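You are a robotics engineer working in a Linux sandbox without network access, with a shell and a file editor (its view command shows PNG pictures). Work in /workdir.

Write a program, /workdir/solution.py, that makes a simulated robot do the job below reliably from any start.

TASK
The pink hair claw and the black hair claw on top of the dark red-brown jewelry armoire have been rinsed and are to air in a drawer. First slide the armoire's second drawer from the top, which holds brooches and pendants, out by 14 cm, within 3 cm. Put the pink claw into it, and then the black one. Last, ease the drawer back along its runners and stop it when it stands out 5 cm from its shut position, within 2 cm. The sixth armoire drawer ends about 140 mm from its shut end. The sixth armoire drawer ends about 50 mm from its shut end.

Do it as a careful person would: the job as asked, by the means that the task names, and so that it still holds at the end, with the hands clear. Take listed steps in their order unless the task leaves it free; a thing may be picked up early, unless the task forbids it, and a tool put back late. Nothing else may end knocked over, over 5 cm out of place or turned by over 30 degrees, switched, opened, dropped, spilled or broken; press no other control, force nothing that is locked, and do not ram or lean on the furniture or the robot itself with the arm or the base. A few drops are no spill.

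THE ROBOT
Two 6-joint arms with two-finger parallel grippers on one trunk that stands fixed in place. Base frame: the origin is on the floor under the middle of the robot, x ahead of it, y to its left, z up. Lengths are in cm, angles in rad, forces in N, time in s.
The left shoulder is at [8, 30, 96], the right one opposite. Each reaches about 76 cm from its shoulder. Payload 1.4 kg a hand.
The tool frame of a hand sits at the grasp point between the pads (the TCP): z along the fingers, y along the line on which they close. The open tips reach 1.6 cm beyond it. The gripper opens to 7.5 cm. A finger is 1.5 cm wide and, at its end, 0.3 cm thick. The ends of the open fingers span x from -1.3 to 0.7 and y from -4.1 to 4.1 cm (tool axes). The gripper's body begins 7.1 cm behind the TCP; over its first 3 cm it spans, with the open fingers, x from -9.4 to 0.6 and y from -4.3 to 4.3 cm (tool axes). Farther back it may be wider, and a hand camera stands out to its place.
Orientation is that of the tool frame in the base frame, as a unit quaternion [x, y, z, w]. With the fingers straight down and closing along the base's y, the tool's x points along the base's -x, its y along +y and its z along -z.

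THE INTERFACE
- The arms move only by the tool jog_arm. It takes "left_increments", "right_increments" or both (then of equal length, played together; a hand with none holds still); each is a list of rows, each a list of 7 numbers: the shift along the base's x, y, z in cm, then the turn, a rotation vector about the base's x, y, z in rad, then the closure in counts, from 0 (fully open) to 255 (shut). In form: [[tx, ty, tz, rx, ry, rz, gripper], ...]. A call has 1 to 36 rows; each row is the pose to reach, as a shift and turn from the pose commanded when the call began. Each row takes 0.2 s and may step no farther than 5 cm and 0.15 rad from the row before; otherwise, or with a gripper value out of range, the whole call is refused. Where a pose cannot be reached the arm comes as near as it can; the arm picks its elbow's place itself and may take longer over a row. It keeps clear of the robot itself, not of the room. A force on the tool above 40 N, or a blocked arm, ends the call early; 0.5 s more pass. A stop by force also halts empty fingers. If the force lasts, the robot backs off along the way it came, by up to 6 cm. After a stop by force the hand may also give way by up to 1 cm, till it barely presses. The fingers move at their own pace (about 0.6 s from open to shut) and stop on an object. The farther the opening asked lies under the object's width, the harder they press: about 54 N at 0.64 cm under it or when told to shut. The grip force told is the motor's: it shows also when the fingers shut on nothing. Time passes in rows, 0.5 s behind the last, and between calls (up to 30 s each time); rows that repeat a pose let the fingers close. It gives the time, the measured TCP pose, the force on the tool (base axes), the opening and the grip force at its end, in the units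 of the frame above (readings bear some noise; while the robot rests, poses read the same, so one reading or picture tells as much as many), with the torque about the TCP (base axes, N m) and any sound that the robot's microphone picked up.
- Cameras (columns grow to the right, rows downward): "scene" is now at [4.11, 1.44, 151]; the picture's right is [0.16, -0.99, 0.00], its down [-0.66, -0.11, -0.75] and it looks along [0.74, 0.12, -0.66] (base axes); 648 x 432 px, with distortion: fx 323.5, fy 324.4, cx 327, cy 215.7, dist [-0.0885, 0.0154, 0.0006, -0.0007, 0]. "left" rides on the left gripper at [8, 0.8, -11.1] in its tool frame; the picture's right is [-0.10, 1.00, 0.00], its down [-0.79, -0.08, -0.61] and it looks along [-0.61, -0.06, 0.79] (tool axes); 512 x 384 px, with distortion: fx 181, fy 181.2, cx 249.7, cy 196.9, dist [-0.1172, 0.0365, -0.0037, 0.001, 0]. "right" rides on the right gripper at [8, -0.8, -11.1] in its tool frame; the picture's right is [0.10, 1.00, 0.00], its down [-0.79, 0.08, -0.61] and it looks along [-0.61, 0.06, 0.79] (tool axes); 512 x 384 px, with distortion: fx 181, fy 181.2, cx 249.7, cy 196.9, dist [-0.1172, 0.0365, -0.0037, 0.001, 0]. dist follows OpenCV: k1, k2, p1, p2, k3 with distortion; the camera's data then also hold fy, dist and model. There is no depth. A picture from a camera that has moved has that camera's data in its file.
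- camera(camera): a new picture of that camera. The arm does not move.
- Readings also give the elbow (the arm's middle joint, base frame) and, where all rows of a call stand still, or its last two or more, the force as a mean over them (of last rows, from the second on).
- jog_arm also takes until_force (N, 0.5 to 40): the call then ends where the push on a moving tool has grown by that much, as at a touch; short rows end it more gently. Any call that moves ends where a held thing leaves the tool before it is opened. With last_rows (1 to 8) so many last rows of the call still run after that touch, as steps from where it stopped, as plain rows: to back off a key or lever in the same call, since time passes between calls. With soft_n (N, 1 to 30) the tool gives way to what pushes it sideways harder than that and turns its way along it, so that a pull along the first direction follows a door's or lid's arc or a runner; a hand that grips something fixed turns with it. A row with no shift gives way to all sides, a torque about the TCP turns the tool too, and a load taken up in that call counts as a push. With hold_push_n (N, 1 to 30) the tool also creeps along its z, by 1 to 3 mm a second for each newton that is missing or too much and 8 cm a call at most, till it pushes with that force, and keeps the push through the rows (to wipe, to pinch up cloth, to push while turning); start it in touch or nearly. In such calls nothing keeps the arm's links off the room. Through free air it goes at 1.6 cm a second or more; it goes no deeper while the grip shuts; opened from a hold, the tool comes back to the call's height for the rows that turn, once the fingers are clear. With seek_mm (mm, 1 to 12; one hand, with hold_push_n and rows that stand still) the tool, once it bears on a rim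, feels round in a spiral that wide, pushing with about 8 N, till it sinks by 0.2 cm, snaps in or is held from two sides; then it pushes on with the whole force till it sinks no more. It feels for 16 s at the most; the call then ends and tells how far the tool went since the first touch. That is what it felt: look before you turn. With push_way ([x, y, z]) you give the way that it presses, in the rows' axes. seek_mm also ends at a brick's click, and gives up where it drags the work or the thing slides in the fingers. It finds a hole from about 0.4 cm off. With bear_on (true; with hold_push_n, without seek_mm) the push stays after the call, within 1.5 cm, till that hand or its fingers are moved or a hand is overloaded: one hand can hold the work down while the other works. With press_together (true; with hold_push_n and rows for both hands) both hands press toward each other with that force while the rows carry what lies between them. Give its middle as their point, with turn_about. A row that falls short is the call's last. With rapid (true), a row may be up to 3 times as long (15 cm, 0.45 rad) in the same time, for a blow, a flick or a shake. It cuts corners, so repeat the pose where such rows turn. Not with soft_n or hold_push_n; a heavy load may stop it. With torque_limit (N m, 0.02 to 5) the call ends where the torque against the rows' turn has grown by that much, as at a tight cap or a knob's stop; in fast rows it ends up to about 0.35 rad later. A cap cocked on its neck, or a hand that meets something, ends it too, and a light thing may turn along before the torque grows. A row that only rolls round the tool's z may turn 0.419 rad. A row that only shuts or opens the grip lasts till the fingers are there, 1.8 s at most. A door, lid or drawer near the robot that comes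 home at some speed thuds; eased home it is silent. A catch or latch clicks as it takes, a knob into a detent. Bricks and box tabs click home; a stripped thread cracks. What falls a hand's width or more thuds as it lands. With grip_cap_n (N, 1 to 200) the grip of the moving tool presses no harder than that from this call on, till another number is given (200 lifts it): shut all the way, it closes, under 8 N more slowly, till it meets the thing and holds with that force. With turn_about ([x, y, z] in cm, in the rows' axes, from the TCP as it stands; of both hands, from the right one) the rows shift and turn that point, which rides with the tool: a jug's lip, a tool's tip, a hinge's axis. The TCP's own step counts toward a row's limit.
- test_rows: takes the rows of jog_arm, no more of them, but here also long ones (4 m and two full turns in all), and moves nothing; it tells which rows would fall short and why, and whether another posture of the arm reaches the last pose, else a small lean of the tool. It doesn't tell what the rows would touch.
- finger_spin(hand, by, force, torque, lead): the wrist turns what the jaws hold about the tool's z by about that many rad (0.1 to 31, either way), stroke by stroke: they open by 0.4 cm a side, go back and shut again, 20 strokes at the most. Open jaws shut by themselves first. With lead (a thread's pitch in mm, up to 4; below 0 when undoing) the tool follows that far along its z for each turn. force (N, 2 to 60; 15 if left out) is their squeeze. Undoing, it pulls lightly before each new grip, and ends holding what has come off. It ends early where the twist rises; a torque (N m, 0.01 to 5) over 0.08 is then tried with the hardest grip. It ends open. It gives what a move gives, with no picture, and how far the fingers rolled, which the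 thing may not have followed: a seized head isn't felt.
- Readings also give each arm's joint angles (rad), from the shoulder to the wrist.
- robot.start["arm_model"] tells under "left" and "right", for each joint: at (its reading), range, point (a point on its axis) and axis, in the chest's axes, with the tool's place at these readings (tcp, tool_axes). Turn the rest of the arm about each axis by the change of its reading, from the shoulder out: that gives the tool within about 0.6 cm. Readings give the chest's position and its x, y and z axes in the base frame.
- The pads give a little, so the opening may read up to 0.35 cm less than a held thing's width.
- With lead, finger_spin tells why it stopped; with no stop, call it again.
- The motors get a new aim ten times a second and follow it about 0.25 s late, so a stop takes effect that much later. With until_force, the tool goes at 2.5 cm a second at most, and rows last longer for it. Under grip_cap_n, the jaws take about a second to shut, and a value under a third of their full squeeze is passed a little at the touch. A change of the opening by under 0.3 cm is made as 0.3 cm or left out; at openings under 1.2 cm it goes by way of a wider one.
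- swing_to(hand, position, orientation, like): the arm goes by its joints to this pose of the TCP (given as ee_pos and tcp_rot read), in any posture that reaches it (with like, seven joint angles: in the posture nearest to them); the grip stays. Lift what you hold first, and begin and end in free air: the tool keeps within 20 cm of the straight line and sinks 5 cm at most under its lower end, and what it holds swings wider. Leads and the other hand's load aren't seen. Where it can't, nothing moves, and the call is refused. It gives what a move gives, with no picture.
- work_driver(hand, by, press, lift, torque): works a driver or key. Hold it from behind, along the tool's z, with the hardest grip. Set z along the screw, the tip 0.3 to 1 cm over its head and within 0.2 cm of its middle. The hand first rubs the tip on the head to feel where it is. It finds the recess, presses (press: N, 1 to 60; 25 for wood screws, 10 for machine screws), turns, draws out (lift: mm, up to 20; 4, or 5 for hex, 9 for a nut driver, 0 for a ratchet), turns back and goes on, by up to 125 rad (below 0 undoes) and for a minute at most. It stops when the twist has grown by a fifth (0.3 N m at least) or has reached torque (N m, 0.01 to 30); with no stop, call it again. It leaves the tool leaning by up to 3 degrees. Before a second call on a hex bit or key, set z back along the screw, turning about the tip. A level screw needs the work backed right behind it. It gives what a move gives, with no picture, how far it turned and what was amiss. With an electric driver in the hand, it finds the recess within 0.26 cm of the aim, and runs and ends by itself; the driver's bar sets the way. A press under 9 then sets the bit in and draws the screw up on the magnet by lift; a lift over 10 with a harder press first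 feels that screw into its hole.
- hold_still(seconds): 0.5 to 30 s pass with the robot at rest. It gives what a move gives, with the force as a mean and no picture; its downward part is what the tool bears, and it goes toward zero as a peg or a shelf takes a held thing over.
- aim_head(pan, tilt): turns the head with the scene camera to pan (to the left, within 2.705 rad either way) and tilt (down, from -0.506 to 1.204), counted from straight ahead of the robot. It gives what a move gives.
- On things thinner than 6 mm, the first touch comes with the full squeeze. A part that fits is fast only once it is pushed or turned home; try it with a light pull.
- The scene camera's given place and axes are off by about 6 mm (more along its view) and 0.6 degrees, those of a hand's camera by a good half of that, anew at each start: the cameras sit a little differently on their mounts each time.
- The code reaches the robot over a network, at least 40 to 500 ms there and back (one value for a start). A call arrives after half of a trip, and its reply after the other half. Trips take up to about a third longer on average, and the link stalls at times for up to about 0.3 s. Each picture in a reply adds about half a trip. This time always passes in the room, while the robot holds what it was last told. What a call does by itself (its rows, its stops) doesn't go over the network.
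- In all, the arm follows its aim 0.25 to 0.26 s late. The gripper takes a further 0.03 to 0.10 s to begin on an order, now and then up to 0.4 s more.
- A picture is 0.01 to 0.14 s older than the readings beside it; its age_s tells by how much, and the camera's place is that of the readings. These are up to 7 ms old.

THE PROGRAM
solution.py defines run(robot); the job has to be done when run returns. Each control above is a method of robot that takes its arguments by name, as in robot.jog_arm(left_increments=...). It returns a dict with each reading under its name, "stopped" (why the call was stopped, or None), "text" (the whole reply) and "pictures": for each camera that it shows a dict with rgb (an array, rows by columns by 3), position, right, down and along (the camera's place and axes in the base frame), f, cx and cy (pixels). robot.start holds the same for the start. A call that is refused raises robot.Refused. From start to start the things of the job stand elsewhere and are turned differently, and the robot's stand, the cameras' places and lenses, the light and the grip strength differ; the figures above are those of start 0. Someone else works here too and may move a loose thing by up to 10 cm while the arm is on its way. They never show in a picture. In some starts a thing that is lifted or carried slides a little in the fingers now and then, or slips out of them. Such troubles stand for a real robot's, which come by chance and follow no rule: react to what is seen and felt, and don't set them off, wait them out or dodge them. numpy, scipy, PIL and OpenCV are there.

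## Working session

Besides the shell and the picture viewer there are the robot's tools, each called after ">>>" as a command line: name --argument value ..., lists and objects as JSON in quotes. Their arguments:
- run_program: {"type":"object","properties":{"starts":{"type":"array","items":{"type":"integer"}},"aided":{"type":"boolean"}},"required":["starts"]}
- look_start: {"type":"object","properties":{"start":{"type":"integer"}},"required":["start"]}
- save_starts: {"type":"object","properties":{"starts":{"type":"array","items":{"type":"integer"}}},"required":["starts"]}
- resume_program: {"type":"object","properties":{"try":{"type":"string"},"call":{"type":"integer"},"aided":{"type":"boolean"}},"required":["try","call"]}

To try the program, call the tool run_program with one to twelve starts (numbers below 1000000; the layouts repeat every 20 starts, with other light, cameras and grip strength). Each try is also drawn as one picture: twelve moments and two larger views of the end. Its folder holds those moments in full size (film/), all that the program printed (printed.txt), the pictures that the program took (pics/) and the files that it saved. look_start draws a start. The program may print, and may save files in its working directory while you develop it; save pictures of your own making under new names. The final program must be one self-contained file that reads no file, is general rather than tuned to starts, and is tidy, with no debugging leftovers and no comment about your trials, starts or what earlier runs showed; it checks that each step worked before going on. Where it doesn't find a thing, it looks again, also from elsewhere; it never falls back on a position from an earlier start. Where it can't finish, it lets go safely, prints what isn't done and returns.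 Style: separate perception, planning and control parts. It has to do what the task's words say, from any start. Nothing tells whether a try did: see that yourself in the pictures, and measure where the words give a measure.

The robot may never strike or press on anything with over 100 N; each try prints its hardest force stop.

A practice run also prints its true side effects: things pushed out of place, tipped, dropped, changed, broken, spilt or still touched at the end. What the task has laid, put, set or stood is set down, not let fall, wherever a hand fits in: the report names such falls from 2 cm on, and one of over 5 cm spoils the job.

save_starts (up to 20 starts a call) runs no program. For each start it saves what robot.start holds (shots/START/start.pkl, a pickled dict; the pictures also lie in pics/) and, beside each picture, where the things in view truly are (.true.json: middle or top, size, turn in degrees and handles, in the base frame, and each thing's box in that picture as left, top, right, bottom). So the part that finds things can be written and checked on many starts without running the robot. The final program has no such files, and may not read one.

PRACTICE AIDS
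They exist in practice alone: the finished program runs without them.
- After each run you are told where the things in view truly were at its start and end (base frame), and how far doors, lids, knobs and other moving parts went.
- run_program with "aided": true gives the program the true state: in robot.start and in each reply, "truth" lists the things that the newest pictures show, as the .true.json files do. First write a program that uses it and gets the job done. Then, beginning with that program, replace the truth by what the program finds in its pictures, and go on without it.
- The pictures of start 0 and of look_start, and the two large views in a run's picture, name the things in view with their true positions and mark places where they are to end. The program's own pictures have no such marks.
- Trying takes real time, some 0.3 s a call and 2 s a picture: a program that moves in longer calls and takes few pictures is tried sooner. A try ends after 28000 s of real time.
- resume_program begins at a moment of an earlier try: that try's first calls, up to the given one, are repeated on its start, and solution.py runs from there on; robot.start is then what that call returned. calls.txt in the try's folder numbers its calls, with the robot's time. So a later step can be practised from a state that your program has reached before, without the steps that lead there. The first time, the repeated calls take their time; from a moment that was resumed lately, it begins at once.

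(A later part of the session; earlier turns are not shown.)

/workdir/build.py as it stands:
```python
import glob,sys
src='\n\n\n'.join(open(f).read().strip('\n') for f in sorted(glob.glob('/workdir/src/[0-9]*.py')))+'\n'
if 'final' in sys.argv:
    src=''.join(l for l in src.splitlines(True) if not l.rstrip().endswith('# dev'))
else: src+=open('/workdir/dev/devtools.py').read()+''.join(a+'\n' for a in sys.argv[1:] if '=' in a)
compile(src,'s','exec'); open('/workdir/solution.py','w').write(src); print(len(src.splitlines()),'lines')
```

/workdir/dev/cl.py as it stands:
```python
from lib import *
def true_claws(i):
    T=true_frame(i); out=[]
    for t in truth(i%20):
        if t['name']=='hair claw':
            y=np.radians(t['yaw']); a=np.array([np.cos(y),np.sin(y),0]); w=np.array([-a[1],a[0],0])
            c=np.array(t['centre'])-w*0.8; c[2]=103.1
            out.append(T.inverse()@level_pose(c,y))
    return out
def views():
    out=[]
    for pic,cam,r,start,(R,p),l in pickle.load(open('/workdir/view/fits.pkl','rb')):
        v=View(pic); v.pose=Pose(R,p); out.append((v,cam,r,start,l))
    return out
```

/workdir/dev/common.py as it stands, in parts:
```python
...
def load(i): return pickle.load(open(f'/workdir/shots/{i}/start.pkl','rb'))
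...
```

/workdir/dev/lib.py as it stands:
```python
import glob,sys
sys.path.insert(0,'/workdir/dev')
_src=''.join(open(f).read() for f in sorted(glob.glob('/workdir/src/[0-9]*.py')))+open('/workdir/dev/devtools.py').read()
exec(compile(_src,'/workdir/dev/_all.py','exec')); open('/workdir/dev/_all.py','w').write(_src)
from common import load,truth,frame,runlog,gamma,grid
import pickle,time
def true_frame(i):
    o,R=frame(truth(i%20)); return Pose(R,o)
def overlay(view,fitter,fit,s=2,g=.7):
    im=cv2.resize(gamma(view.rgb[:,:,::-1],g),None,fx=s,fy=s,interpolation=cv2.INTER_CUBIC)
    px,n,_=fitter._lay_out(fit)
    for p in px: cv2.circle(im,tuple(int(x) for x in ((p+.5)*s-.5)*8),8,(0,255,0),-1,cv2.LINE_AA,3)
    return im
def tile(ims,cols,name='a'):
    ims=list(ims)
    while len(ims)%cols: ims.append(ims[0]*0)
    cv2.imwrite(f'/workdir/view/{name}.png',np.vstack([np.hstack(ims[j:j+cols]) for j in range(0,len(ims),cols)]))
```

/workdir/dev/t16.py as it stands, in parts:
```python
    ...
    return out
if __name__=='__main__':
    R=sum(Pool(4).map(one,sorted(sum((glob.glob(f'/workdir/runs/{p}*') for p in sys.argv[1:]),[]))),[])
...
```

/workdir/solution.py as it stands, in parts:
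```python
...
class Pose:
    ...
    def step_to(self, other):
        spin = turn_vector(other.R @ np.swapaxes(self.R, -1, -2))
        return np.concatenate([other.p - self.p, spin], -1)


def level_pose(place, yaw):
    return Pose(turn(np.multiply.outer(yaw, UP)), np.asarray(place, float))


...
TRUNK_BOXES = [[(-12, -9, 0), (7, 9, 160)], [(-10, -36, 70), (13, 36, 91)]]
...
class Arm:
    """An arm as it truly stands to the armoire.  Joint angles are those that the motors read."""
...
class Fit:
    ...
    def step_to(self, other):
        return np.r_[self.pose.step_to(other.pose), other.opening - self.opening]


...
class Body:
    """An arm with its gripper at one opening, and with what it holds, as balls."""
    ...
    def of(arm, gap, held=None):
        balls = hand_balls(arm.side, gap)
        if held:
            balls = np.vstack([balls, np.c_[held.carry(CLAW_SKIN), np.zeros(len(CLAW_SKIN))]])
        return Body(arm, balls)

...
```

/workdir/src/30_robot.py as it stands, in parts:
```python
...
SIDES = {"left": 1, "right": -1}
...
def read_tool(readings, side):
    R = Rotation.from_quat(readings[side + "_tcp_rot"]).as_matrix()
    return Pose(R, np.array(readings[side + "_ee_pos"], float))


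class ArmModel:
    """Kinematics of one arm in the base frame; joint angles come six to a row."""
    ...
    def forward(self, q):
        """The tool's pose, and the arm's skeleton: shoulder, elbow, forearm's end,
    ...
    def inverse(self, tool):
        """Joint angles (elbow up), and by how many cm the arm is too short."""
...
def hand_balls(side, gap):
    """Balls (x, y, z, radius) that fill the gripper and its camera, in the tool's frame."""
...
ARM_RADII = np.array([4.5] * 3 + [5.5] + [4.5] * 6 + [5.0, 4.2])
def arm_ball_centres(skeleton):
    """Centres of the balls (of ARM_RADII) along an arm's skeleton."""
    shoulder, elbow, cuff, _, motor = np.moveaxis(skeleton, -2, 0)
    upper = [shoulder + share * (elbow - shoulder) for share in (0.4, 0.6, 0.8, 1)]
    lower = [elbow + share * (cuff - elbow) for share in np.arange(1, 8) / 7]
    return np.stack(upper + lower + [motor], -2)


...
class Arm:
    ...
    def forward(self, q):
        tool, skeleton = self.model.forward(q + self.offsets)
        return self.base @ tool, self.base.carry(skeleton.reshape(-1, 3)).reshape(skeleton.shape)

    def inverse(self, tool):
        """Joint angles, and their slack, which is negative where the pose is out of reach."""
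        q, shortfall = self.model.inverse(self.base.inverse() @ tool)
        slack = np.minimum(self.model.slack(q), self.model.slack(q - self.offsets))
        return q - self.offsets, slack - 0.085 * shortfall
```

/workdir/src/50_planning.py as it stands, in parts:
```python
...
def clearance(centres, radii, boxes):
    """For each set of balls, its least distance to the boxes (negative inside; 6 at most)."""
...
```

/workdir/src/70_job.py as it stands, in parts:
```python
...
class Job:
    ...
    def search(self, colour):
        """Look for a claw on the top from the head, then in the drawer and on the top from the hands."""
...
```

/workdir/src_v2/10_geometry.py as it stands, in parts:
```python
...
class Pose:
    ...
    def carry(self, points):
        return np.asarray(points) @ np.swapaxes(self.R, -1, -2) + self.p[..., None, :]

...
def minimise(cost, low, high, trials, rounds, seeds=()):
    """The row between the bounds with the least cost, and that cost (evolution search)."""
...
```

```bash
cd /workdir; export OMP_NUM_THREADS=1 OPENBLAS_NUM_THREADS=1; python3 dev/sum.py 021; tail -32 runs/021_start207/notes.txt | cut -c1-260; grep -n "knob\|route" runs/021_start207/notes.txt | head -8
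```

```text
021_start113 knobs 2 takes 3 touch 0 refused 0 reach 0 36:grip2.7 40:SLIP 57:grip1.3 57:thud 67:rel z87.1>86.2 83:grip3.2 92:rel z87.1>86.2
021_start13 knobs 2 takes 2 touch 1 refused 0 reach 0 35:grip6.0 46:rel z87.3>86.2 63:grip3.1 75:rel z87.3>86.9
021_start207 knobs 2 takes 2 touch 0 refused 0 reach 4 36:grip3.2 44:rel z87.3>86.2 60:grip6.0 71:rel z87.3>86.2
021_start342 knobs 2 takes 2 touch 2 refused 0 reach 0 36:grip3.2 44:rel z87.5>87.0 64:grip2.7 72:rel z86.9>86.2
021_start451 knobs 2 takes 2 touch 0 refused 0 reach 0 37:grip3.2 46:rel z86.8>86.2 63:grip3.2 71:rel z87.5>86.2
021_start568 knobs 2 takes 2 touch 0 refused 0 reach 0 35:grip2.7 43:rel z86.6>86.2 59:grip3.2 66:rel z87.3>86.2
021_start679 knobs 2 takes 2 touch 3 refused 0 reach 0 37:grip3.1 45:rel z87.2>86.2 66:grip3.2 74:rel z87.7>86.2
021_start784 knobs 2 takes 2 touch 1 refused 0 reach 0 37:grip1.3 37:thud 45:rel z87.1>86.2 62:grip6.0 72:rel z87.0>86.2
[61]   jog l 6 [-0.    0.    3.01] -> [ -5.24  19.14 108.02] F [-5.  2. -2.] gap 5.98 18.50 
[61] route left room 2.65 [3.01 2.65]
[62]   jog l 27 [-14.36  15.27 -12.03] -> [ 8.06  3.29 95.47] F [ 0. -0. -1.] gap 5.98 19.10 
[63] hand left 0.77 508 tcp moved [ 0.44  0.03  0.22  0.16 -0.12 -0.19] opening 15.44 dq [-0.19 -0.35  0.11 -0.85 -0.54 -0.38]
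[64]   jog l 11 [ 3.04 -0.   -4.1 ] -> [ 5.67  3.47 92.1 ] F [-3.  0.  1.] gap 5.98 19.40 
[65]   jog l 3 [ 0.19 -0.04 -0.39] -> [ 5.43  3.53 91.68] F [-1. -0.  1.] gap 5.98 18.80 
[66] hand left 0.68 370 tcp moved [-0.07 -0.01 -0.08 -0.06 -0.02  0.25] opening 15.64 dq [-0.17 -0.08 -0.03 -0.89 -0.31 -0.21]
[67]   jog l 11 [ 2.49 -0.43 -4.48] -> [ 2.83  4.04 87.48] F [-3. -0.  1.] gap 5.98 19.10 
[68]   jog l 3 [-0.04 -0.07 -0.29] -> [ 2.65  4.14 87.43] F [-7.  1.  3.] gap 5.98 19.30 
[69]   jog l 3 [-0.19 -0.   -0.25] -> [ 2.61  4.19 87.42] F [-6.  1.  2.] gap 5.98 19.60 
[70]   jog l 3 [-0.23  0.04 -0.24] -> [ 2.59  4.18 87.42] F [-7.  2.  2.] gap 5.98 19.10 
[71]   jog l 2 [0. 0. 0.] -> [ 2.79  4.09 86.91] F [-1.  1.  1.] gap 7.38 0.10 
[72]   jog l 13 [-5.26  0.84  9.2 ] -> [ 8.39  2.62 94.59] F [ 1.  0. -2.] gap 7.38 0.00 
[72] look l c6.1 r5.5 s0.20 p20 az119 y-8 at[  8.7  -4.6 103.3]
[72] route left room 2.12 [2.12 5.59]
[73]   jog l 18 [-0.88  7.    8.84] -> [  8.83  -4.35 104.07] F [-4. -2. -2.] gap 7.38 0.00 
[74] hand left 0.79 386 tcp moved [ 0.21  0.21  0.36  0.13  0.36 -0.02] opening 15.79 dq [ 0.03 -0.81  0.18 -0.78 -0.44 -0.02]
[74]    rests [('right', 11.2, 0.98), (' side', 8.1, 0.81), (' down', 8.7, 0.93), ('s end', 8.1, 0.94), ('aning', 9.0, 0.94)]
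[74]    rests [('right', 1.5, 0.25), (' side', 1.4, 0.25), (' down', 1.3, 0.27), ('s end', 1.3, 0.26), ('aning', 1.0, 0.21)]
[74]   found pink [(array([ 2.2, -4.9, 84.1]), 3.14, 'upright', 0.98, 1.0), (array([-6.3, -7.2, 84.1]), 0.93, 'upright', 0.25, 0.26)]
[74]    rests [('right', 8.9, 0.73), (' side', 5.9, 0.55), (' down', 5.8, 0.61), ('s end', 5.4, 0.59), ('aning', 6.3, 0.62)]
[74]   found black [(array([ 2.5,  4.6, 84.1]), 1.74, 'upright', 0.73, 1.0)]
[74] knob l c1.2 r1.2 s0.18 p80 az-168 y50 at[15.7 -0.2 87.6]
[75]   jog l 2 [0. 0. 0.] -> [  9.01  -4.13 104.54] F [-4. -1. -2.] gap 4.59 0.00 
[75] route left room 1.20 [6.  1.2]
[76]   jog l 29 [-14.88  -6.73 -15.02] -> [22.08  4.65 90.45] F [ 1. -2.  1.] gap 4.59 0.10  left hand out of reach, approached as far as the arm can: row 27 (row 27: the arm would meet the robot's body; short by 1.9 cm and 0.105 rad)
[76] route left room 1.20 [3.95 1.2 ]
[77]   jog l 5 [-2.54  2.86 -1.19] -> [22.1   4.62 90.4 ] F [ 1. -1.  2.] gap 4.59 0.10  left hand out of reach, approached as far as the arm can: row 1 (row 1: the arm would meet the robot's body; short by 0.4 cm and 0.017 rad)
[77] route left room 1.20 [3.92 1.2 ]
[78]   jog l 5 [-2.52  2.83 -1.15] -> [22.1   4.61 90.4 ] F [-0. -1.  2.] gap 4.59 0.00  left hand out of reach, approached as far as the arm can: row 1 (row 1: the arm would meet the robot's body; short by 0.4 cm and 0.017 rad)
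[78] route left room 3.92 [3.92 6.  ]
[79]   jog l 16 [-7.3  22.09 27.39] -> [ 27.65 -18.38 117.69] F [ 1. -3. -6.] gap 4.59 0.10 
4:[1] route left room 6.00 [6. 6.]
6:[2] route right room 3.18 [3.18 6.  ]
15:[4] knob l c1.3 r1.2 s0.18 p81 az-167 y54 at[ 0.2 -0.2 87.6]
17:[5] route left room 4.51 [6. 6.]
31:[18] route left room 2.02 [2.02 6.  ]
35:[20] route left room 6.00 [6. 6.]
38:[22] route left room 6.00 [6. 6.]
49:[25] route left room 2.95 [6.   2.95]
```

```bash
cd /workdir; cat dev/n.sh; grep -v "rests\|\] hand\|route" runs/021_start113/notes.txt | sed -n '28,85p' | cut -c1-200
```

```text
#!/bin/bash
# compact notes: n.sh RUNDIR [from-call] [to-call] [j]
awk -v a=${2:-0} -v b=${3:-9999} -v j=${4:-0} '{n=substr($1,2)+0; if(n>=a&&n<=b&&(j||$2!="jog"||/stopped|heard|reach/)&&!($2=="route"&&$5>1.5)) print}' /workdir/runs/$1/notes.txt | sed -e 's/ dq .*//' -e 's/array(//g' -e 's/  */ /g' -e 's/tcp moved/d/' | cut -c1-200
[25]   found pink [(array([ -6.8,   9.7, 103.1]), 2.24, 'upright', 0.95, 1.0), (array([-24.6, -12.5, 103.1]), 3.48, 'upright', 0.3, 1.0)]
[25]   found black [(array([-12.6,  -4.6, 103.1]), 1.22, 'upright', 0.72, 1.0), (array([-32.4, -16. , 103.1]), 3.54, 'upright', 0.3, 0.73)]
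[25]   option 0 False 6.00 r c1.6 r0.7 s0.12 p28 az-142 y0 at[ -6.2  10.2 105.4] r c5.7 r0.9 s0.60 p45 az-172 y17 at[ 2.8 -4.9 87.2]
[25]   option 0 False 2.60 r c4.8 r0.6 s0.12 p31 az-142 y-0 at[ -6.2  10.2 107.7] r c0.1 r1.5 s0.66 p30 az-89 y-4 at[ 5.2  5.3 89.1]
[26]   jog r 2 [0. 0. 0.] -> [  6.24  32.31 117.3 ] F [ 1.  1. -1.] gap 7.50 0.10 
[27]   jog r 9 [20.99  9.04 -2.22] -> [ -4.07  12.11 115.62] F [-5. -1. -6.] gap 7.50 0.00 
[28] refined [0.04 0.17 0.12] -6.68 0.95 1.00
[28] take r c4.8 r0.6 s0.12 p31 az-148 y0 at[ -6.1  10.3 107.7]
[29]   jog r 4 [-0.98  0.63 -2.74] -> [ -2.96  12.1  112.59] F [ 5. -1.  4.] gap 7.50 0.00 
[30] refined [ 0.04 -0.07  0.08] -0.01 0.97 1.00
[31]   jog r 8 [ 1.81 -0.49 -2.38] -> [ -4.53  11.05 110.39] F [3. 0. 2.] gap 7.50 0.10 
[32] refined [ 0.02 -0.04  0.04] -0.85 0.97 1.00
[33]   jog r 8 [ 1.69 -0.56 -2.56] -> [ -5.94  10.26 108.12] F [-7.  0. -7.] gap 7.50 0.10 
[34]   jog r 3 [ 0.1  -0.01 -0.23] -> [ -5.99  10.23 107.93] F [1. 1. 2.] gap 7.50 0.10 
[36]   jog r 6 [0. 0. 0.] -> [ -6.17  10.18 107.64] F [-4.  0. -0.] gap 2.72 18.80 
[36] put r c0.2 r1.5 s0.65 p30 az-87 y-5 at[ 5.1  5.1 89. ]
[37]   jog r 6 [-0.01 -0.    2.97] -> [ -6.21  10.25 110.59] F [-5. -0. -5.] gap 2.72 19.20 
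[38]   jog r 22 [ -6.93   9.95 -12.41] -> [ 5.32  7.32 97.74] F [4. 0. 2.] gap 2.72 18.50 
[40]   jog r 10 [ 0.68  1.17 -4.35] -> [ 5.23  6.16 94.01] F [-1. -1.  3.] gap 1.56 0.10 stopped in row 10 (right hand): the held thing left the tool; the commanded pose is now the measured one
[41]   jog r 2 [0. 0. 0.] -> [ 5.19  6.17 94.03] F [0. 0. 0.] gap 4.16 0.00 
[42]   jog r 7 [-0.71 -0.61  3.99] -> [ 5.47  7.12 97.45] F [-0.  0. -3.] gap 4.16 0.00 
[43]   jog r 17 [-16.76 -19.3   20.28] -> [  5.83  32.78 117.77] F [ 2.  2. -5.] gap 4.16 0.00 
[44] scene 0.85 430 opening 15.47 0.11
[44]   found pink [(array([-25.1, -12.7, 103.1]), 0.36, 'upright', 0.34, 1.0)]
[44]   found black [(array([-12.5,  -4.6, 103.1]), 1.25, 'upright', 0.71, 1.0), (array([-32.4, -16. , 103.1]), 3.54, 'upright', 0.3, 0.72)]
[44] look r c3.1 r3.4 s0.12 p19 az-101 y19 at[  3.8  -2.  105.4]
[45]   jog r 14 [ 24.05  25.23 -12.57] -> [  3.9   -1.82 105.91] F [ 0. -1.  1.] gap 4.16 0.00 
[46]   found pink [(array([ 6.6,  4.4, 84.1]), 3.34, 'upright', 0.96, 1.0)]
[46]   option 1 True 3.10 r c7.0 r0.4 s0.37 p14 az-177 y-0 at[ 8.3  4.5 86.4] r c3.9 r1.0 s0.81 p28 az-142 y18 at[ 5.8  4.5 86.9]
[46]   option 1 True 2.70 r c9.1 r0.6 s0.49 p26 az-169 y0 at[ 6.7  4.5 88.8] r c0.3 r1.5 s0.15 p32 az-177 y-5 at[ 5.8 -4.9 89.2]
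[47]   jog r 2 [0. 0. 0.] -> [  4.    -1.9  105.82] F [-5. -1. -4.] gap 5.96 0.00 
[48]   jog r 9 [-9.67 -1.07 -7.06] -> [10.43  4.89 98.5 ] F [6. 3. 2.] gap 5.96 0.00 
[49] refined [ 0.06 -0.06  0.01] -0.51 0.44 0.32
[49] take r c9.1 r0.6 s0.49 p26 az-169 y0 at[ 6.7  4.5 88.8]
[50]   jog r 3 [-0.39 -0.31 -1.73] -> [10.65  5.21 96.87] F [3. 2. 2.] gap 5.96 0.00 
[51] refined [ 0.1  -0.08 -0.02] 0.36 0.18 0.19
[52]   jog r 11 [ 1.96 -1.13 -4.44] -> [ 8.53  4.68 93.08] F [2. 1. 3.] gap 5.96 0.00 
[53]   jog r 3 [-0.02 -0.1  -0.54] -> [ 8.51  4.91 92.25] F [-4. -2. -1.] gap 5.96 0.20 
[54] refined [ 0.04 -0.03 -0.05] 0.37 -0.01 0.01
[55]   jog r 9 [ 1.62 -0.96 -3.46] -> [ 6.58  4.31 88.97] F [-3. -2.  1.] gap 5.96 0.00 
[57]   jog r 6 [0. 0. 0.] -> [ 6.65  4.17 88.84] F [-1.  1.  2.] gap 1.32 20.30  heard: thud
[57] put r c0.3 r1.6 s0.12 p32 az176 y1 at[ 6.3 -4.7 89.3]
[58]   jog r 6 [0.02 0.01 2.99] -> [ 6.85  4.57 90.68] F [-0. -1. -2.] gap 1.32 20.10 
[59]   jog r 21 [6.4  6.46 7.6 ] -> [ 6.57 -4.7  99.46] F [2. 1. 2.] gap 1.32 19.70 
[61]   jog r 12 [ 0.11 -0.36 -5.64] -> [ 6.06 -4.48 93.5 ] F [2. 2. 1.] gap 1.32 19.60 
[62]   jog r 3 [-0.11  0.19  0.24] -> [ 6.15 -4.52 93.2 ] F [4. 3. 2.] gap 1.32 19.90 
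[63]   jog r 3 [-0.08  0.13  0.48] -> [ 6.25 -4.52 93.58] F [ 2.  2. -1.] gap 1.32 19.40 
[65]   jog r 10 [-0.1   0.3  -4.22] -> [ 6.24 -4.69 89.98] F [2. 2. 1.] gap 1.32 19.50 
[66]   jog r 3 [-0.03  0.02 -0.54] -> [ 6.31 -4.72 89.64] F [2. 0. 0.] gap 1.32 20.20 
[67]   jog r 2 [0. 0. 0.] -> [ 6.37 -4.73 89.62] F [2. 0. 1.] gap 4.12 0.00 
[68]   jog r 11 [-0.16 -0.08  8.69] -> [ 6.41 -4.52 98.31] F [-4. -4. -2.] gap 4.12 0.10 
[68] look r c3.2 r3.4 s0.18 p21 az-102 y21 at[  3.6  -1.9 105.6]
[69]   jog r 9 [ 0.4  -3.78  7.54] -> [  3.59  -2.2  105.08] F [4. 1. 3.] gap 4.12 0.10 
[70]   found pink [(array([ 5.8, -3.9, 84.1]), -0.27, 'upright', 0.9, 1.0)]
[71]   jog r 14 [-24.32 -24.71  12.39] -> [  6.3   33.1  117.92] F [-0. -0.  5.] gap 4.12 0.10 
[72] scene 0.85 431 opening 15.47 0.11
[72]   found black [(array([-12.4,  -4.5, 103.1]), 1.21, 'upright', 0.72, 1.0), (array([-32.4, -16. , 103.1]), 3.54, 'upright', 0.3, 0.73)]
[72]   option 1 False 3.10 r c2.3 r0.6 s0.11 p49 az-113 y-0 at[-12.1  -3.6 105.1] r c2.0 r1.2 s0.85 p41 az-166 y13 at[ 3.4  5.  86.9]
```

```bash
cd /workdir/dev; export OMP_NUM_THREADS=1 OPENBLAS_NUM_THREADS=1; python3 - <<'E'
from lib import *
L=pickle.load(open('/workdir/runs/021_start207/log.pkl','rb'))
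m=ArmModel('left',L['start']); print(m.shoulder,m.limits.T)
for n in (75,76,77):
    name,kw,r=L['calls'][n]
    t=read_tool(r,'left'); q=m.inverse(t)[0]; sk=m.forward(q)[1]
    print(n,q,'tcp',t.p,'x',t.R[:,0],'z',t.R[:,2]); print(sk); print('cam',t.carry([(8.8,.8,-12)]))
print(L['calls'][75][2]['text'])
E
grep -l "robot's body" /workdir/runs/*/notes.txt; grep -h "out of reach" /workdir/runs/0[12]*/notes.txt | sed 's/.*(row [0-9]*: //' | cut -c1-70 | sort | uniq -c | sort -rn | head -20; ls /workdir/runs/021_start207/film
```

```text
[ 6.   29.99 96.  ] [[-2.58 -1.54  0.03 -1.54  0.03 -2.06]
 [ 3.02  2.06  3.05  1.54  3.11  2.06]]
75 [ 1.04  0.    2.72 -0.4   2.78  0.02] tcp [31.64 16.71 90.18] x [-0.34  0.57 -0.75] z [ 0.94  0.25 -0.24]
[[  7.    28.26  96.  ]
 [  7.03  28.21 122.4 ]
 [ 14.83  14.79 102.52]
 [ 17.57  10.09  97.49]
 [ 19.96   5.98 102.63]]
cam [[17.34 19.38 86.96]]
76 [ 1.04  0.    2.72 -0.4   2.78  0.02] tcp [31.62 16.74 90.14] x [-0.34  0.57 -0.75] z [ 0.94  0.25 -0.24]
[[  7.01  28.26  96.  ]
 [  7.03  28.22 122.4 ]
 [ 14.83  14.81 102.52]
 [ 17.55  10.12  97.47]
 [ 19.95   6.   102.6 ]]
cam [[17.31 19.43 86.95]]
77 [ 1.04  0.    2.72 -0.4   2.78  0.02] tcp [31.62 16.75 90.14] x [-0.34  0.57 -0.75] z [ 0.94  0.25 -0.24]
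[[  7.01  28.26  96.  ]
 [  7.02  28.23 122.4 ]
 [ 14.82  14.82 102.51]
 [ 17.55  10.13  97.47]
 [ 19.95   6.01 102.6 ]]
cam [[17.31 19.44 86.95]]
time: 234.8
left_ee_pos: [31.64, 16.71, 90.18]
left_tcp_rot: [0.169, 0.769, 0.281, 0.549]
left_force: [1.1, -2.0, 0.9]
left_ft_torque: [-0.05, 0.08, -0.08]
left_finger_gap: 4.59
left_finger_force: 0.1
left_joint angles: [1.045, 0.002, 0.0, 2.719, -0.401, 2.78, 0.024]
left_elbow: [7.02, 28.22, 122.42]
left hand out of reach, approached as far as the arm can: row 27 (row 27: the arm would meet the robot's body; short by 1.9 cm and 0.105 rad)
right_ee_pos: [24.36, -38.87, 117.5]
right_tcp_rot: [0.2, 0.879, -0.097, 0.421]
right_force: [0.7, 0.1, -0.3]
right_ft_torque: [-0.03, 0.01, 0.01]
right_finger_gap: 7.51
right_finger_force: 0.0
right_joint angles: [-0.45, -0.602, 0.0, 1.604, 1.248, 1.569, -0.002]
right_elbow: [-5.71, -24.29, 117.71]
left joints allow a turn about the tool's z of: [2.094, 0.0]
chest position: [0.0, -0.01, 96.0]
chest axes: [[1.0, 0.0, 0.0], [0.0, 1.0, 0.0], [0.0, 0.0, 1.0]]
head pan, tilt: [0.407, 0.737]
/workdir/runs/020_start36/notes.txt
/workdir/runs/021_start207/notes.txt
      2 the arm would meet the robot's body; short by 0.4 cm and 0.017 rad)
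      1 the arm would meet the robot's body; short by 1.9 cm and 0.105 rad)
      1 the arm would meet the robot's body; short by 0.4 cm and 0.0 rad)
      1 the arm would meet the robot's body; short by 0.3 cm and 0.0 rad)
      1 joint 4 at its end (1 is at the shoulder); short by 0.9 cm and 0.105 r
      1 joint 4 at its end (1 is at the shoulder); short by 0.6 cm and 0.052 r
      1 joint 4 at its end (1 is at the shoulder); short by 0.3 cm and 0.07 ra
      1 joint 4 at its end (1 is at the shoulder); short by 0.2 cm and 0.07 ra
00_0s.png
01_15s.png
02_34s.png
03_51s.png
04_67s.png
05_81s.png
06_101s.png
07_125s.png
08_149s.png
09_168s.png
10_205s.png
11_242s.png
```

```bash
cd /workdir; grep -n "robot's body" runs/020_start36/notes.txt | cut -c1-250; python3 build.py final >/dev/null; cat >> solution.py <<'E'

import pickle
def run(robot):
    rng=np.random.default_rng(0); out=[]
    for side in ('left','right'):
        m=ArmModel(side,robot.start); here=read_tool(robot.start,side)
        arm=Arm(side,m,level_pose((0,0,0),0),np.zeros(6)); body=Body.of(arm,4.4)
        boxes=np.array([[*(np.add(*b)/2),*(np.subtract(b[1],b[0])/2),0] for b in TRUNK_BOXES],np.float32)
        n=0
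        while n<(450 if side=='left' else 150):
            q=rng.uniform((-.6,-.6,1.6,-1.4,.3,-2),(1.5,.9,2.95,1.4,2.85,2))
            t,sk=m.forward(q)
            if t.R[0,2]<-.2 or t.p[0]<18 or not 80<t.p[2]<112: continue
            room=body.room(q,boxes)
            if room<-0.5 or (room>=6 and rng.random()>.12): continue
            step=here.step_to(t)
            try: r=robot.test_rows(**{side+'_increments':[[*map(float,step),0]]})['text']
            except robot.Refused as e: r='REFUSED '+str(e)
            out.append((side,q,r)); n+=1
    pickle.dump((out,robot.start['arm_model'],robot.start['chest position']),open('probe.pkl','wb'))
    print(out[0][2]); print(out[1][2])
E
```

```text
30:[18]   jog l 9 [-6.44 -1.24  1.29] -> [21.53  0.5  87.77] F [ 8.  4. -6.] gap 4.45 0.00  left hand out of reach, approached as far as the arm can: row 8 (row 8: the arm would meet the robot's body; short by 0.3 cm and 0.0 rad)
```

>>> run_program --starts '[207]' --aided true

```text
start 207: the program ran to its end; ended at 299 s after 600 calls; force stops 0; side effects: none; picture: runs/022_start207/film.png
truly, at the start (base frame, cm): sixth armoire drawer middle [66.4, 23.5, 86.4], slid to 0.0 (shut 0.0, open 20.0); hair claw middle [60.4, 40.8, 105.2], turned 174.0 degrees; hair claw middle [59.0, 4.1, 105.2], turned 36.0 degrees; deodorant stick cap middle [64.2, -37.9, 82.1], turned -98.0 degrees; face wash tube middle [29.8, 57.7, 81.7], turned -60.0 degrees; deodorant stick middle [64.2, -37.9, 74.7], turned -98.0 degrees; body mist bottle cap middle [64.0, -45.8, 79.9], turned -90.0 degrees; body mist bottle middle [64.0, -45.8, 73.0], turned -90.0 degrees; scrunchie middle [68.3, -36.2, 104.1]; antacid bottle cap middle [65.0, -51.4, 82.1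], turned -100.0 degrees; green bubble bath bottle flip top middle [37.3, 63.1, 83.0], turned to -0.0 degrees (shut 0.0, open 150.0); glass dish middle [68.0, -28.3, 68.7], turned -90.0 degrees; scrunchie middle [12.6, 56.5, 73.6]; bubble bath bottle middle [37.4, 63.2, 77.5], turned -48.0 degrees; antacid bottle middle [65.0, -51.4, 74.4], turned -100.0 degrees; pink hair claw jaw middle [60.6, 42.4, 104.4], turned to -0.0 degrees (shut 0.0, open 45.0)
truly, at the end (base frame, cm): sixth armoire drawer middle [66.4, 23.5, 86.4], slid to 0.0 (shut 0.0, open 20.0); hair claw middle [60.4, 40.8, 105.2], turned 174.0 degrees; hair claw middle [59.0, 4.1, 105.2], turned 36.0 degrees; deodorant stick cap middle [64.2, -37.9, 82.1], turned -98.0 degrees; face wash tube middle [29.8, 57.7, 81.7], turned -60.0 degrees; deodorant stick middle [64.2, -37.9, 74.7], turned -98.0 degrees; body mist bottle cap middle [64.0, -45.8, 79.9], turned -90.0 degrees; body mist bottle middle [64.0, -45.8, 73.0], turned -90.0 degrees; scrunchie middle [68.3, -36.2, 104.1]; antacid bottle cap middle [65.0, -51.4, 82.1], turned -100.0 degrees; green bubble bath bottle flip top middle [37.3, 63.1, 83.0], turned to -0.0 degrees (shut 0.0, open 150.0); glass dish middle [68.0, -28.3, 68.7], turned -90.0 degrees; scrunchie middle [12.6, 56.5, 73.6]; bubble bath bottle middle [37.4, 63.2, 77.5], turned -48.0 degrees; antacid bottle middle [65.0, -51.4, 74.4], turned -100.0 degrees; pink hair claw jaw middle [60.6, 42.4, 104.4], turned to -0.0 degrees (shut 0.0, open 45.0)
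truly, parts that move: sixth armoire drawer slides from 0 (shut) to 200 (open) mm: 0 at the start, 0 to 0 on the way, 0 at the end; green bubble bath bottle flip top turns from 0 (shut) to 150 (open) degrees: -0 at the start, -0 to -0 on the way, -0 at the end; pink hair claw jaw turns from 0 (shut) to 45 (open) degrees: -0 at the start, -0 to -0 on the way, -0 at the end
every row is in reach
every row is in reach
```

```bash
cd /workdir; python3 build.py >/dev/null; cd dev; export OMP_NUM_THREADS=1 OPENBLAS_NUM_THREADS=1; cat > g1.py <<'E'
from lib import *
import re,collections
out,am,cp=pickle.load(open('/workdir/runs/022_start207/probe.pkl','rb')); st={'arm_model':am,'chest position':cp}
D=[]
for side,q,r in out:
    m=ArmModel(side,st); t,sk=m.forward(q)
    kind='ok' if 'every row is in reach' in r else 'body' if "robot's body" in r else 'other'
    D.append((side,q,t,sk,kind,r))
if __name__=='__main__':
    print(collections.Counter(d[4] for d in D))
    print([d[5][:330] for d in D if d[4]=='body'][:2]); print([d[5][:200] for d in D if d[4]=='other'][:4])
    boxes=np.array([[*(np.add(*b)/2),*(np.subtract(b[1],b[0])/2),0] for b in TRUNK_BOXES],np.float32)
    H=collections.defaultdict(collections.Counter)
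    for side,q,t,sk,kind,r in D:
        body=Body.of(Arm(side,ArmModel(side,st),level_pose((0,0,0),0),np.zeros(6)),4.4)
        H[int(np.floor(body.room(q,boxes)))][kind]+=1
    for k in sorted(H): print(k,dict(H[k]))
E
python3 g1.py
```

```text
Counter({'ok': 536, 'body': 54, 'other': 10})
["left hand would fall short: row 1 (row 1: the arm would meet the robot's body; short by 1.9 cm and 0.157 rad; no clear posture reaches the last pose from here)", "left hand would fall short: row 1 (row 1: the arm would meet the robot's body; short by 1.4 cm and 0.175 rad; no clear posture reaches the last pose from here; it does with the tool turned by [-0.157, 0.209, 0.017] rad about the base axes)"]
['left hand would fall short: row 1 (row 1: joint 6 at its end (1 is at the shoulder); short by 10.5 cm and 0.873 rad; another posture of the arm reaches the last pose)', 'left hand would fall short: row 1 (row 1: joint 6 at its end (1 is at the shoulder); short by 24.8 cm and 1.222 rad; another posture of the arm reaches the last pose)', 'left hand would fall short: row 1 (row 1: joint 3 at its end (1 is at the shoulder); short by 0.9 cm and 0.925 rad; no clear posture reaches the last pose from here)', 'left hand would fall short: row 1 (row 1: joint 6 at its end (1 is at the shoulder); short by 19.7 cm and 1.169 rad; another posture of the arm reaches the last pose)']
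-1 {'ok': 16, 'body': 13, 'other': 3}
0 {'ok': 42, 'body': 16, 'other': 1}
1 {'ok': 41, 'body': 7, 'other': 2}
2 {'ok': 53, 'body': 12, 'other': 1}
3 {'ok': 53, 'body': 3}
4 {'ok': 82, 'body': 2}
5 {'ok': 90, 'other': 2, 'body': 1}
6 {'ok': 159, 'other': 1}
```

```bash
cd /workdir/dev; export OMP_NUM_THREADS=1 OPENBLAS_NUM_THREADS=1; cat > g2.py <<'E'
from g1 import *
D=[d for d in D if d[4]!='other']
C=[];y=[]
for side,q,t,sk,kind,r in D:
    b=hand_balls(side,7.5); c=np.vstack([t.carry(b[:,:3]),arm_ball_centres(sk)]); c=c*[1,SIDES[side],1]
    C.append(c); y.append(kind=='body')
R=np.r_[b[:,3],ARM_RADII]; C=np.array(C); y=np.array(y)
def bx(B): return np.array([[*(np.add(*b)/2),*(np.subtract(b[1],b[0])/2),0] for b in B],np.float32)
room=clearance(C,R,bx(TRUNK_BOXES))
for i in np.argsort(-room):
    if y[i] and room[i]>1.2:
        each=np.array([clearance(C[i][k][None],R[k][None],bx(TRUNK_BOXES)) for k in range(len(R))]); k=each.argmin()
        print(round(float(room[i]),1),k,len(R),C[i][k].round(1),R[k],D[i][1].round(1),re.search('short by [^;)]*',D[i][5]).group(0))
def B(p): return [[(-12,-p[1],0),(p[0],p[1],160)],[(-10,-p[3],70),(p[2],p[3],p[4])]]
def cost(rows):
    o=[]
    for p in rows:
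        r=clearance(C,R,bx(B(p))); o.append(4*np.sum(np.clip(r[y]+.3,0,1.5))+np.sum(np.clip(-r[~y],0,1.5)))
    return np.array(o)
p,c=minimise(cost,(0,3,5,20,80),(16,16,22,45,100),60,25); print(p,c); r=clearance(C,R,bx(B(p))); print(np.sort(r[y])[-8:],(r[~y]<0).sum(),(~y).sum())
E
python3 g2.py
```

```text
4.4 44 83 [18.7 25.7 87.7] 1.3 [0.6 0.2 2.4 1.  2.3 0.1] short by 1.0 cm and 0.105 rad
4.2 35 83 [16.1 16.  95.1] 0.95 [ 1.1 -0.6  2.5  0.9  2.2  0.3] short by 4.0 cm and 0.175 rad
3.1 45 83 [17.1 37.6 84.6] 1.3 [-0.  -0.   2.8  0.2  2.5  1.4] short by 4.2 cm and 0.436 rad
3.0 45 83 [17.3 19.7 86.3] 1.3 [ 0.4 -0.4  2.9  0.2  1.1 -0.9] short by 0.7 cm and 0.052 rad
2.9 37 83 [17.2 31.5 81.4] 1.3 [-0.6  0.3  2.7  0.5  0.8  1.3] short by 0.4 cm and 0.087 rad
2.8 66 83 [17.7 15.8 84.5] 1.9 [ 0.7 -0.   2.6  0.4  2.5  1.2] short by 0.6 cm and 0.052 rad
2.7 66 83 [17.6 19.7 84. ] 1.9 [0.4 0.7 2.1 1.3 2.5 1.5] short by 0.7 cm and 0.105 rad
2.6 63 83 [16.8 22.3 95.9] 3.6 [ 0.7 -0.6  2.9  0.3  2.2 -1.4] short by 0.1 cm and 0.087 rad
2.6 66 83 [16.1 39.2 80. ] 1.9 [-0.2  0.8  2.7 -1.3  2.8 -0.6] short by 3.8 cm and 0.192 rad
2.2 44 83 [16.3 18.2 92.4] 1.3 [ 0.1 -0.5  2.9  0.2  0.5 -0.7] short by 1.7 cm and 0.157 rad
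2.2 46 83 [16.6 18.9 87.2] 1.4 [ 0.8 -0.3  2.9  0.2  1.8 -1.9] short by 1.6 cm and 0.367 rad
2.1 36 83 [16.4 14.  83.2] 1.3 [ 0.9 -0.   2.7  0.3  1.9 -0.9] short by 1.1 cm and 0.157 rad
2.1 66 83 [17.  -4.2 83.1] 1.9 [ 1.   0.6  2.3 -0.9  1.3  0.7] short by 8.4 cm and 0.227 rad
2.0 66 83 [16.9 28.6 83.5] 1.9 [ 0.5  0.2  2.8 -0.4  2.4  0. ] short by 1.4 cm and 0.175 rad
2.0 37 83 [16.3 32.4 85. ] 1.3 [ 0.6  0.6  2.5  0.9  2.6 -1.3] short by 1.1 cm and 0.175 rad
1.8 66 83 [ 8.5 27.  94.7] 1.9 [0.7 0.3 2.5 1.1 2.6 0.7] short by 4.1 cm and 0.436 rad
1.8 66 83 [16.7 20.2 81.7] 1.9 [ 0.8  0.3  2.6 -0.   2.6  0.5] short by 2.8 cm and 0.262 rad
1.8 45 83 [16.1 24.7 84.9] 1.3 [-0.1  0.1  2.8  0.4  1.   1. ] short by 1.9 cm and 0.157 rad
1.6 36 83 [15.9 24.5 84.2] 1.3 [-0.1 -0.2  2.9  0.2  0.8  2. ] short by 1.3 cm and 0.14 rad
1.4 58 83 [15.8 33.6 89.9] 1.4 [ 0.5  0.2  2.8  0.7  2.8 -0.1] short by 3.4 cm and 0.367 rad
1.4 66 83 [11.4 32.7 94.3] 1.9 [ 0.4 -0.2  2.7  0.6  1.9 -0.2] short by 1.9 cm and 0.105 rad
1.3 66 83 [16.2 19.7 84.3] 1.9 [0.5 0.2 2.5 0.7 2.5 1.4] short by 1.2 cm and 0.175 rad
1.2 37 83 [15.5 -5.2 91.6] 1.3 [ 1.2  0.1  2.6 -0.3  1.8 -0.4] short by 1.7 cm and 0.087 rad
[ 2.57 15.85 16.92 40.07 85.86] 25.921010971069336
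[-0.31 -0.3  -0.29 -0.11  0.09  1.14  2.48  4.82] 17 536
```

```bash
cd /workdir/dev; export OMP_NUM_THREADS=1 OPENBLAS_NUM_THREADS=1; cat > g3.py <<'E'
from g1 import *
D=[d for d in D if d[4]!='other']
C=[];y=[]
for side,q,t,sk,kind,r in D:
    b=hand_balls(side,7.5); c=np.vstack([t.carry(b[:,:3]),arm_ball_centres(sk)]); c=c*[1,SIDES[side],1]
    C.append(c); y.append(kind=='body')
R=np.r_[b[:,3],ARM_RADII]; C=np.array(C); y=np.array(y)
def bx(B): return np.array([[*(np.add(*b)/2),*(np.subtract(b[1],b[0])/2),0] for b in B],np.float32)
for B in ([[(-12,-11,0),(7,11,160)],[(-10,-40,70),(17.5,40,90)]],[[(-12,-11,0),(7,11,160)],[(-10,-40,70),(18,40,92)]]):
    room=clearance(C,R,bx(B)); print((room[~y]<0).sum())
    for i in np.argsort(-room):
        if y[i] and room[i]>-.2:
            each=np.array([clearance(C[i][k][None],R[k][None],bx(B)) for k in range(len(R))]); k=each.argmin()
            print(round(float(room[i]),1),k,C[i][k].round(1),R[k],D[i][1].round(1),'tcp',D[i][2].p.round(0),re.search('short by [^;)]*',D[i][5]).group(0))
E
python3 g3.py; cat p1.py
```

```text
108
1.8 5 [19.2 17.3 91.1] 0.15 [ 1.1 -0.6  2.5  0.9  2.2  0.3] tcp [ 20. -20.  94.] short by 4.0 cm and 0.175 rad
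-0.1 44 [18.7 25.7 87.7] 1.3 [0.6 0.2 2.4 1.  2.3 0.1] tcp [21. 33. 88.] short by 1.0 cm and 0.105 rad
168
0.3 11 [18.5 17.1 91.9] 0.275 [ 1.1 -0.6  2.5  0.9  2.2  0.3] tcp [ 20. -20.  94.] short by 4.0 cm and 0.175 rad
from cl import *
np.set_printoptions(suppress=True,linewidth=200,legacy='1.25')
def ang(R):
    z=R[:,2]; return f"p{np.degrees(np.arccos(-z[2])):.0f} az{np.degrees(np.arctan2(z[1],z[0])):.0f} y{np.degrees(np.arcsin(R[2,1])):.0f}"
def show(s): return f"{s.arm.side[0]} c{s.cost:.1f} r{s.room:.1f} s{s.slack:.2f} {ang(s.pose.R)}"
def setup(i):
    s=load(i); T=true_frame(i).shifted(true_frame(i).R[:,0]*.5)
    arms=[Arm(h,ArmModel(h,s),T.inverse(),np.zeros(6)) for h in SIDES]
    W=World(0.,{c:Claw(C.p-[.5,0,0],np.arctan2(C.R[1,0],C.R[0,0])) for c,C in zip(('pink','black'),true_claws(i))})
    W.robot_base=T.inverse()
    g=lattice(np.linspace(-1,1,9),np.linspace(-1,1,9),[0]); g=g[np.linalg.norm(g,axis=1)<=1]
    W.trinkets=KDTree(np.vstack([np.array([u,v])+r*g[:,:2] for u,v,r in[(-10.4,-9.5,1.8),(-10.4,-.3,1.3),(-10.4,8.75,1.8),(-19,-9.5,1.3),(-19,-.3,1.8),(-19,8.75,1.3)]]))
    return arms,W
def mount(i,h):
    s=load(i); return read_tool(s,h).inverse()@View(s['pictures'][h]).read_pose
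GN={6.0:'L',3.1:'W',2.6:'wL',2.7:'wW',4.3:'H'}
if __name__=='__main__':
  for i in eval(sys.argv[1]):
    arms,W=setup(i); o=[]
    for a,b in((0.,15.4),(15.4,5.)):
        W.opening=a; k=min((plan_knob_grip(arm,W,b) for arm in arms),key=lambda p:p.cost); o.append(show(k))
        body=Body.of(k.arm,KNOB_GAP); q,r=plan_route(body,PARKED,k.arm.inverse(k.along(1.))[0],W); o.append(f'route{r:.1f}/{body.room(PARKED,W.boxes()):.1f} |')
    print(i,*o)
```

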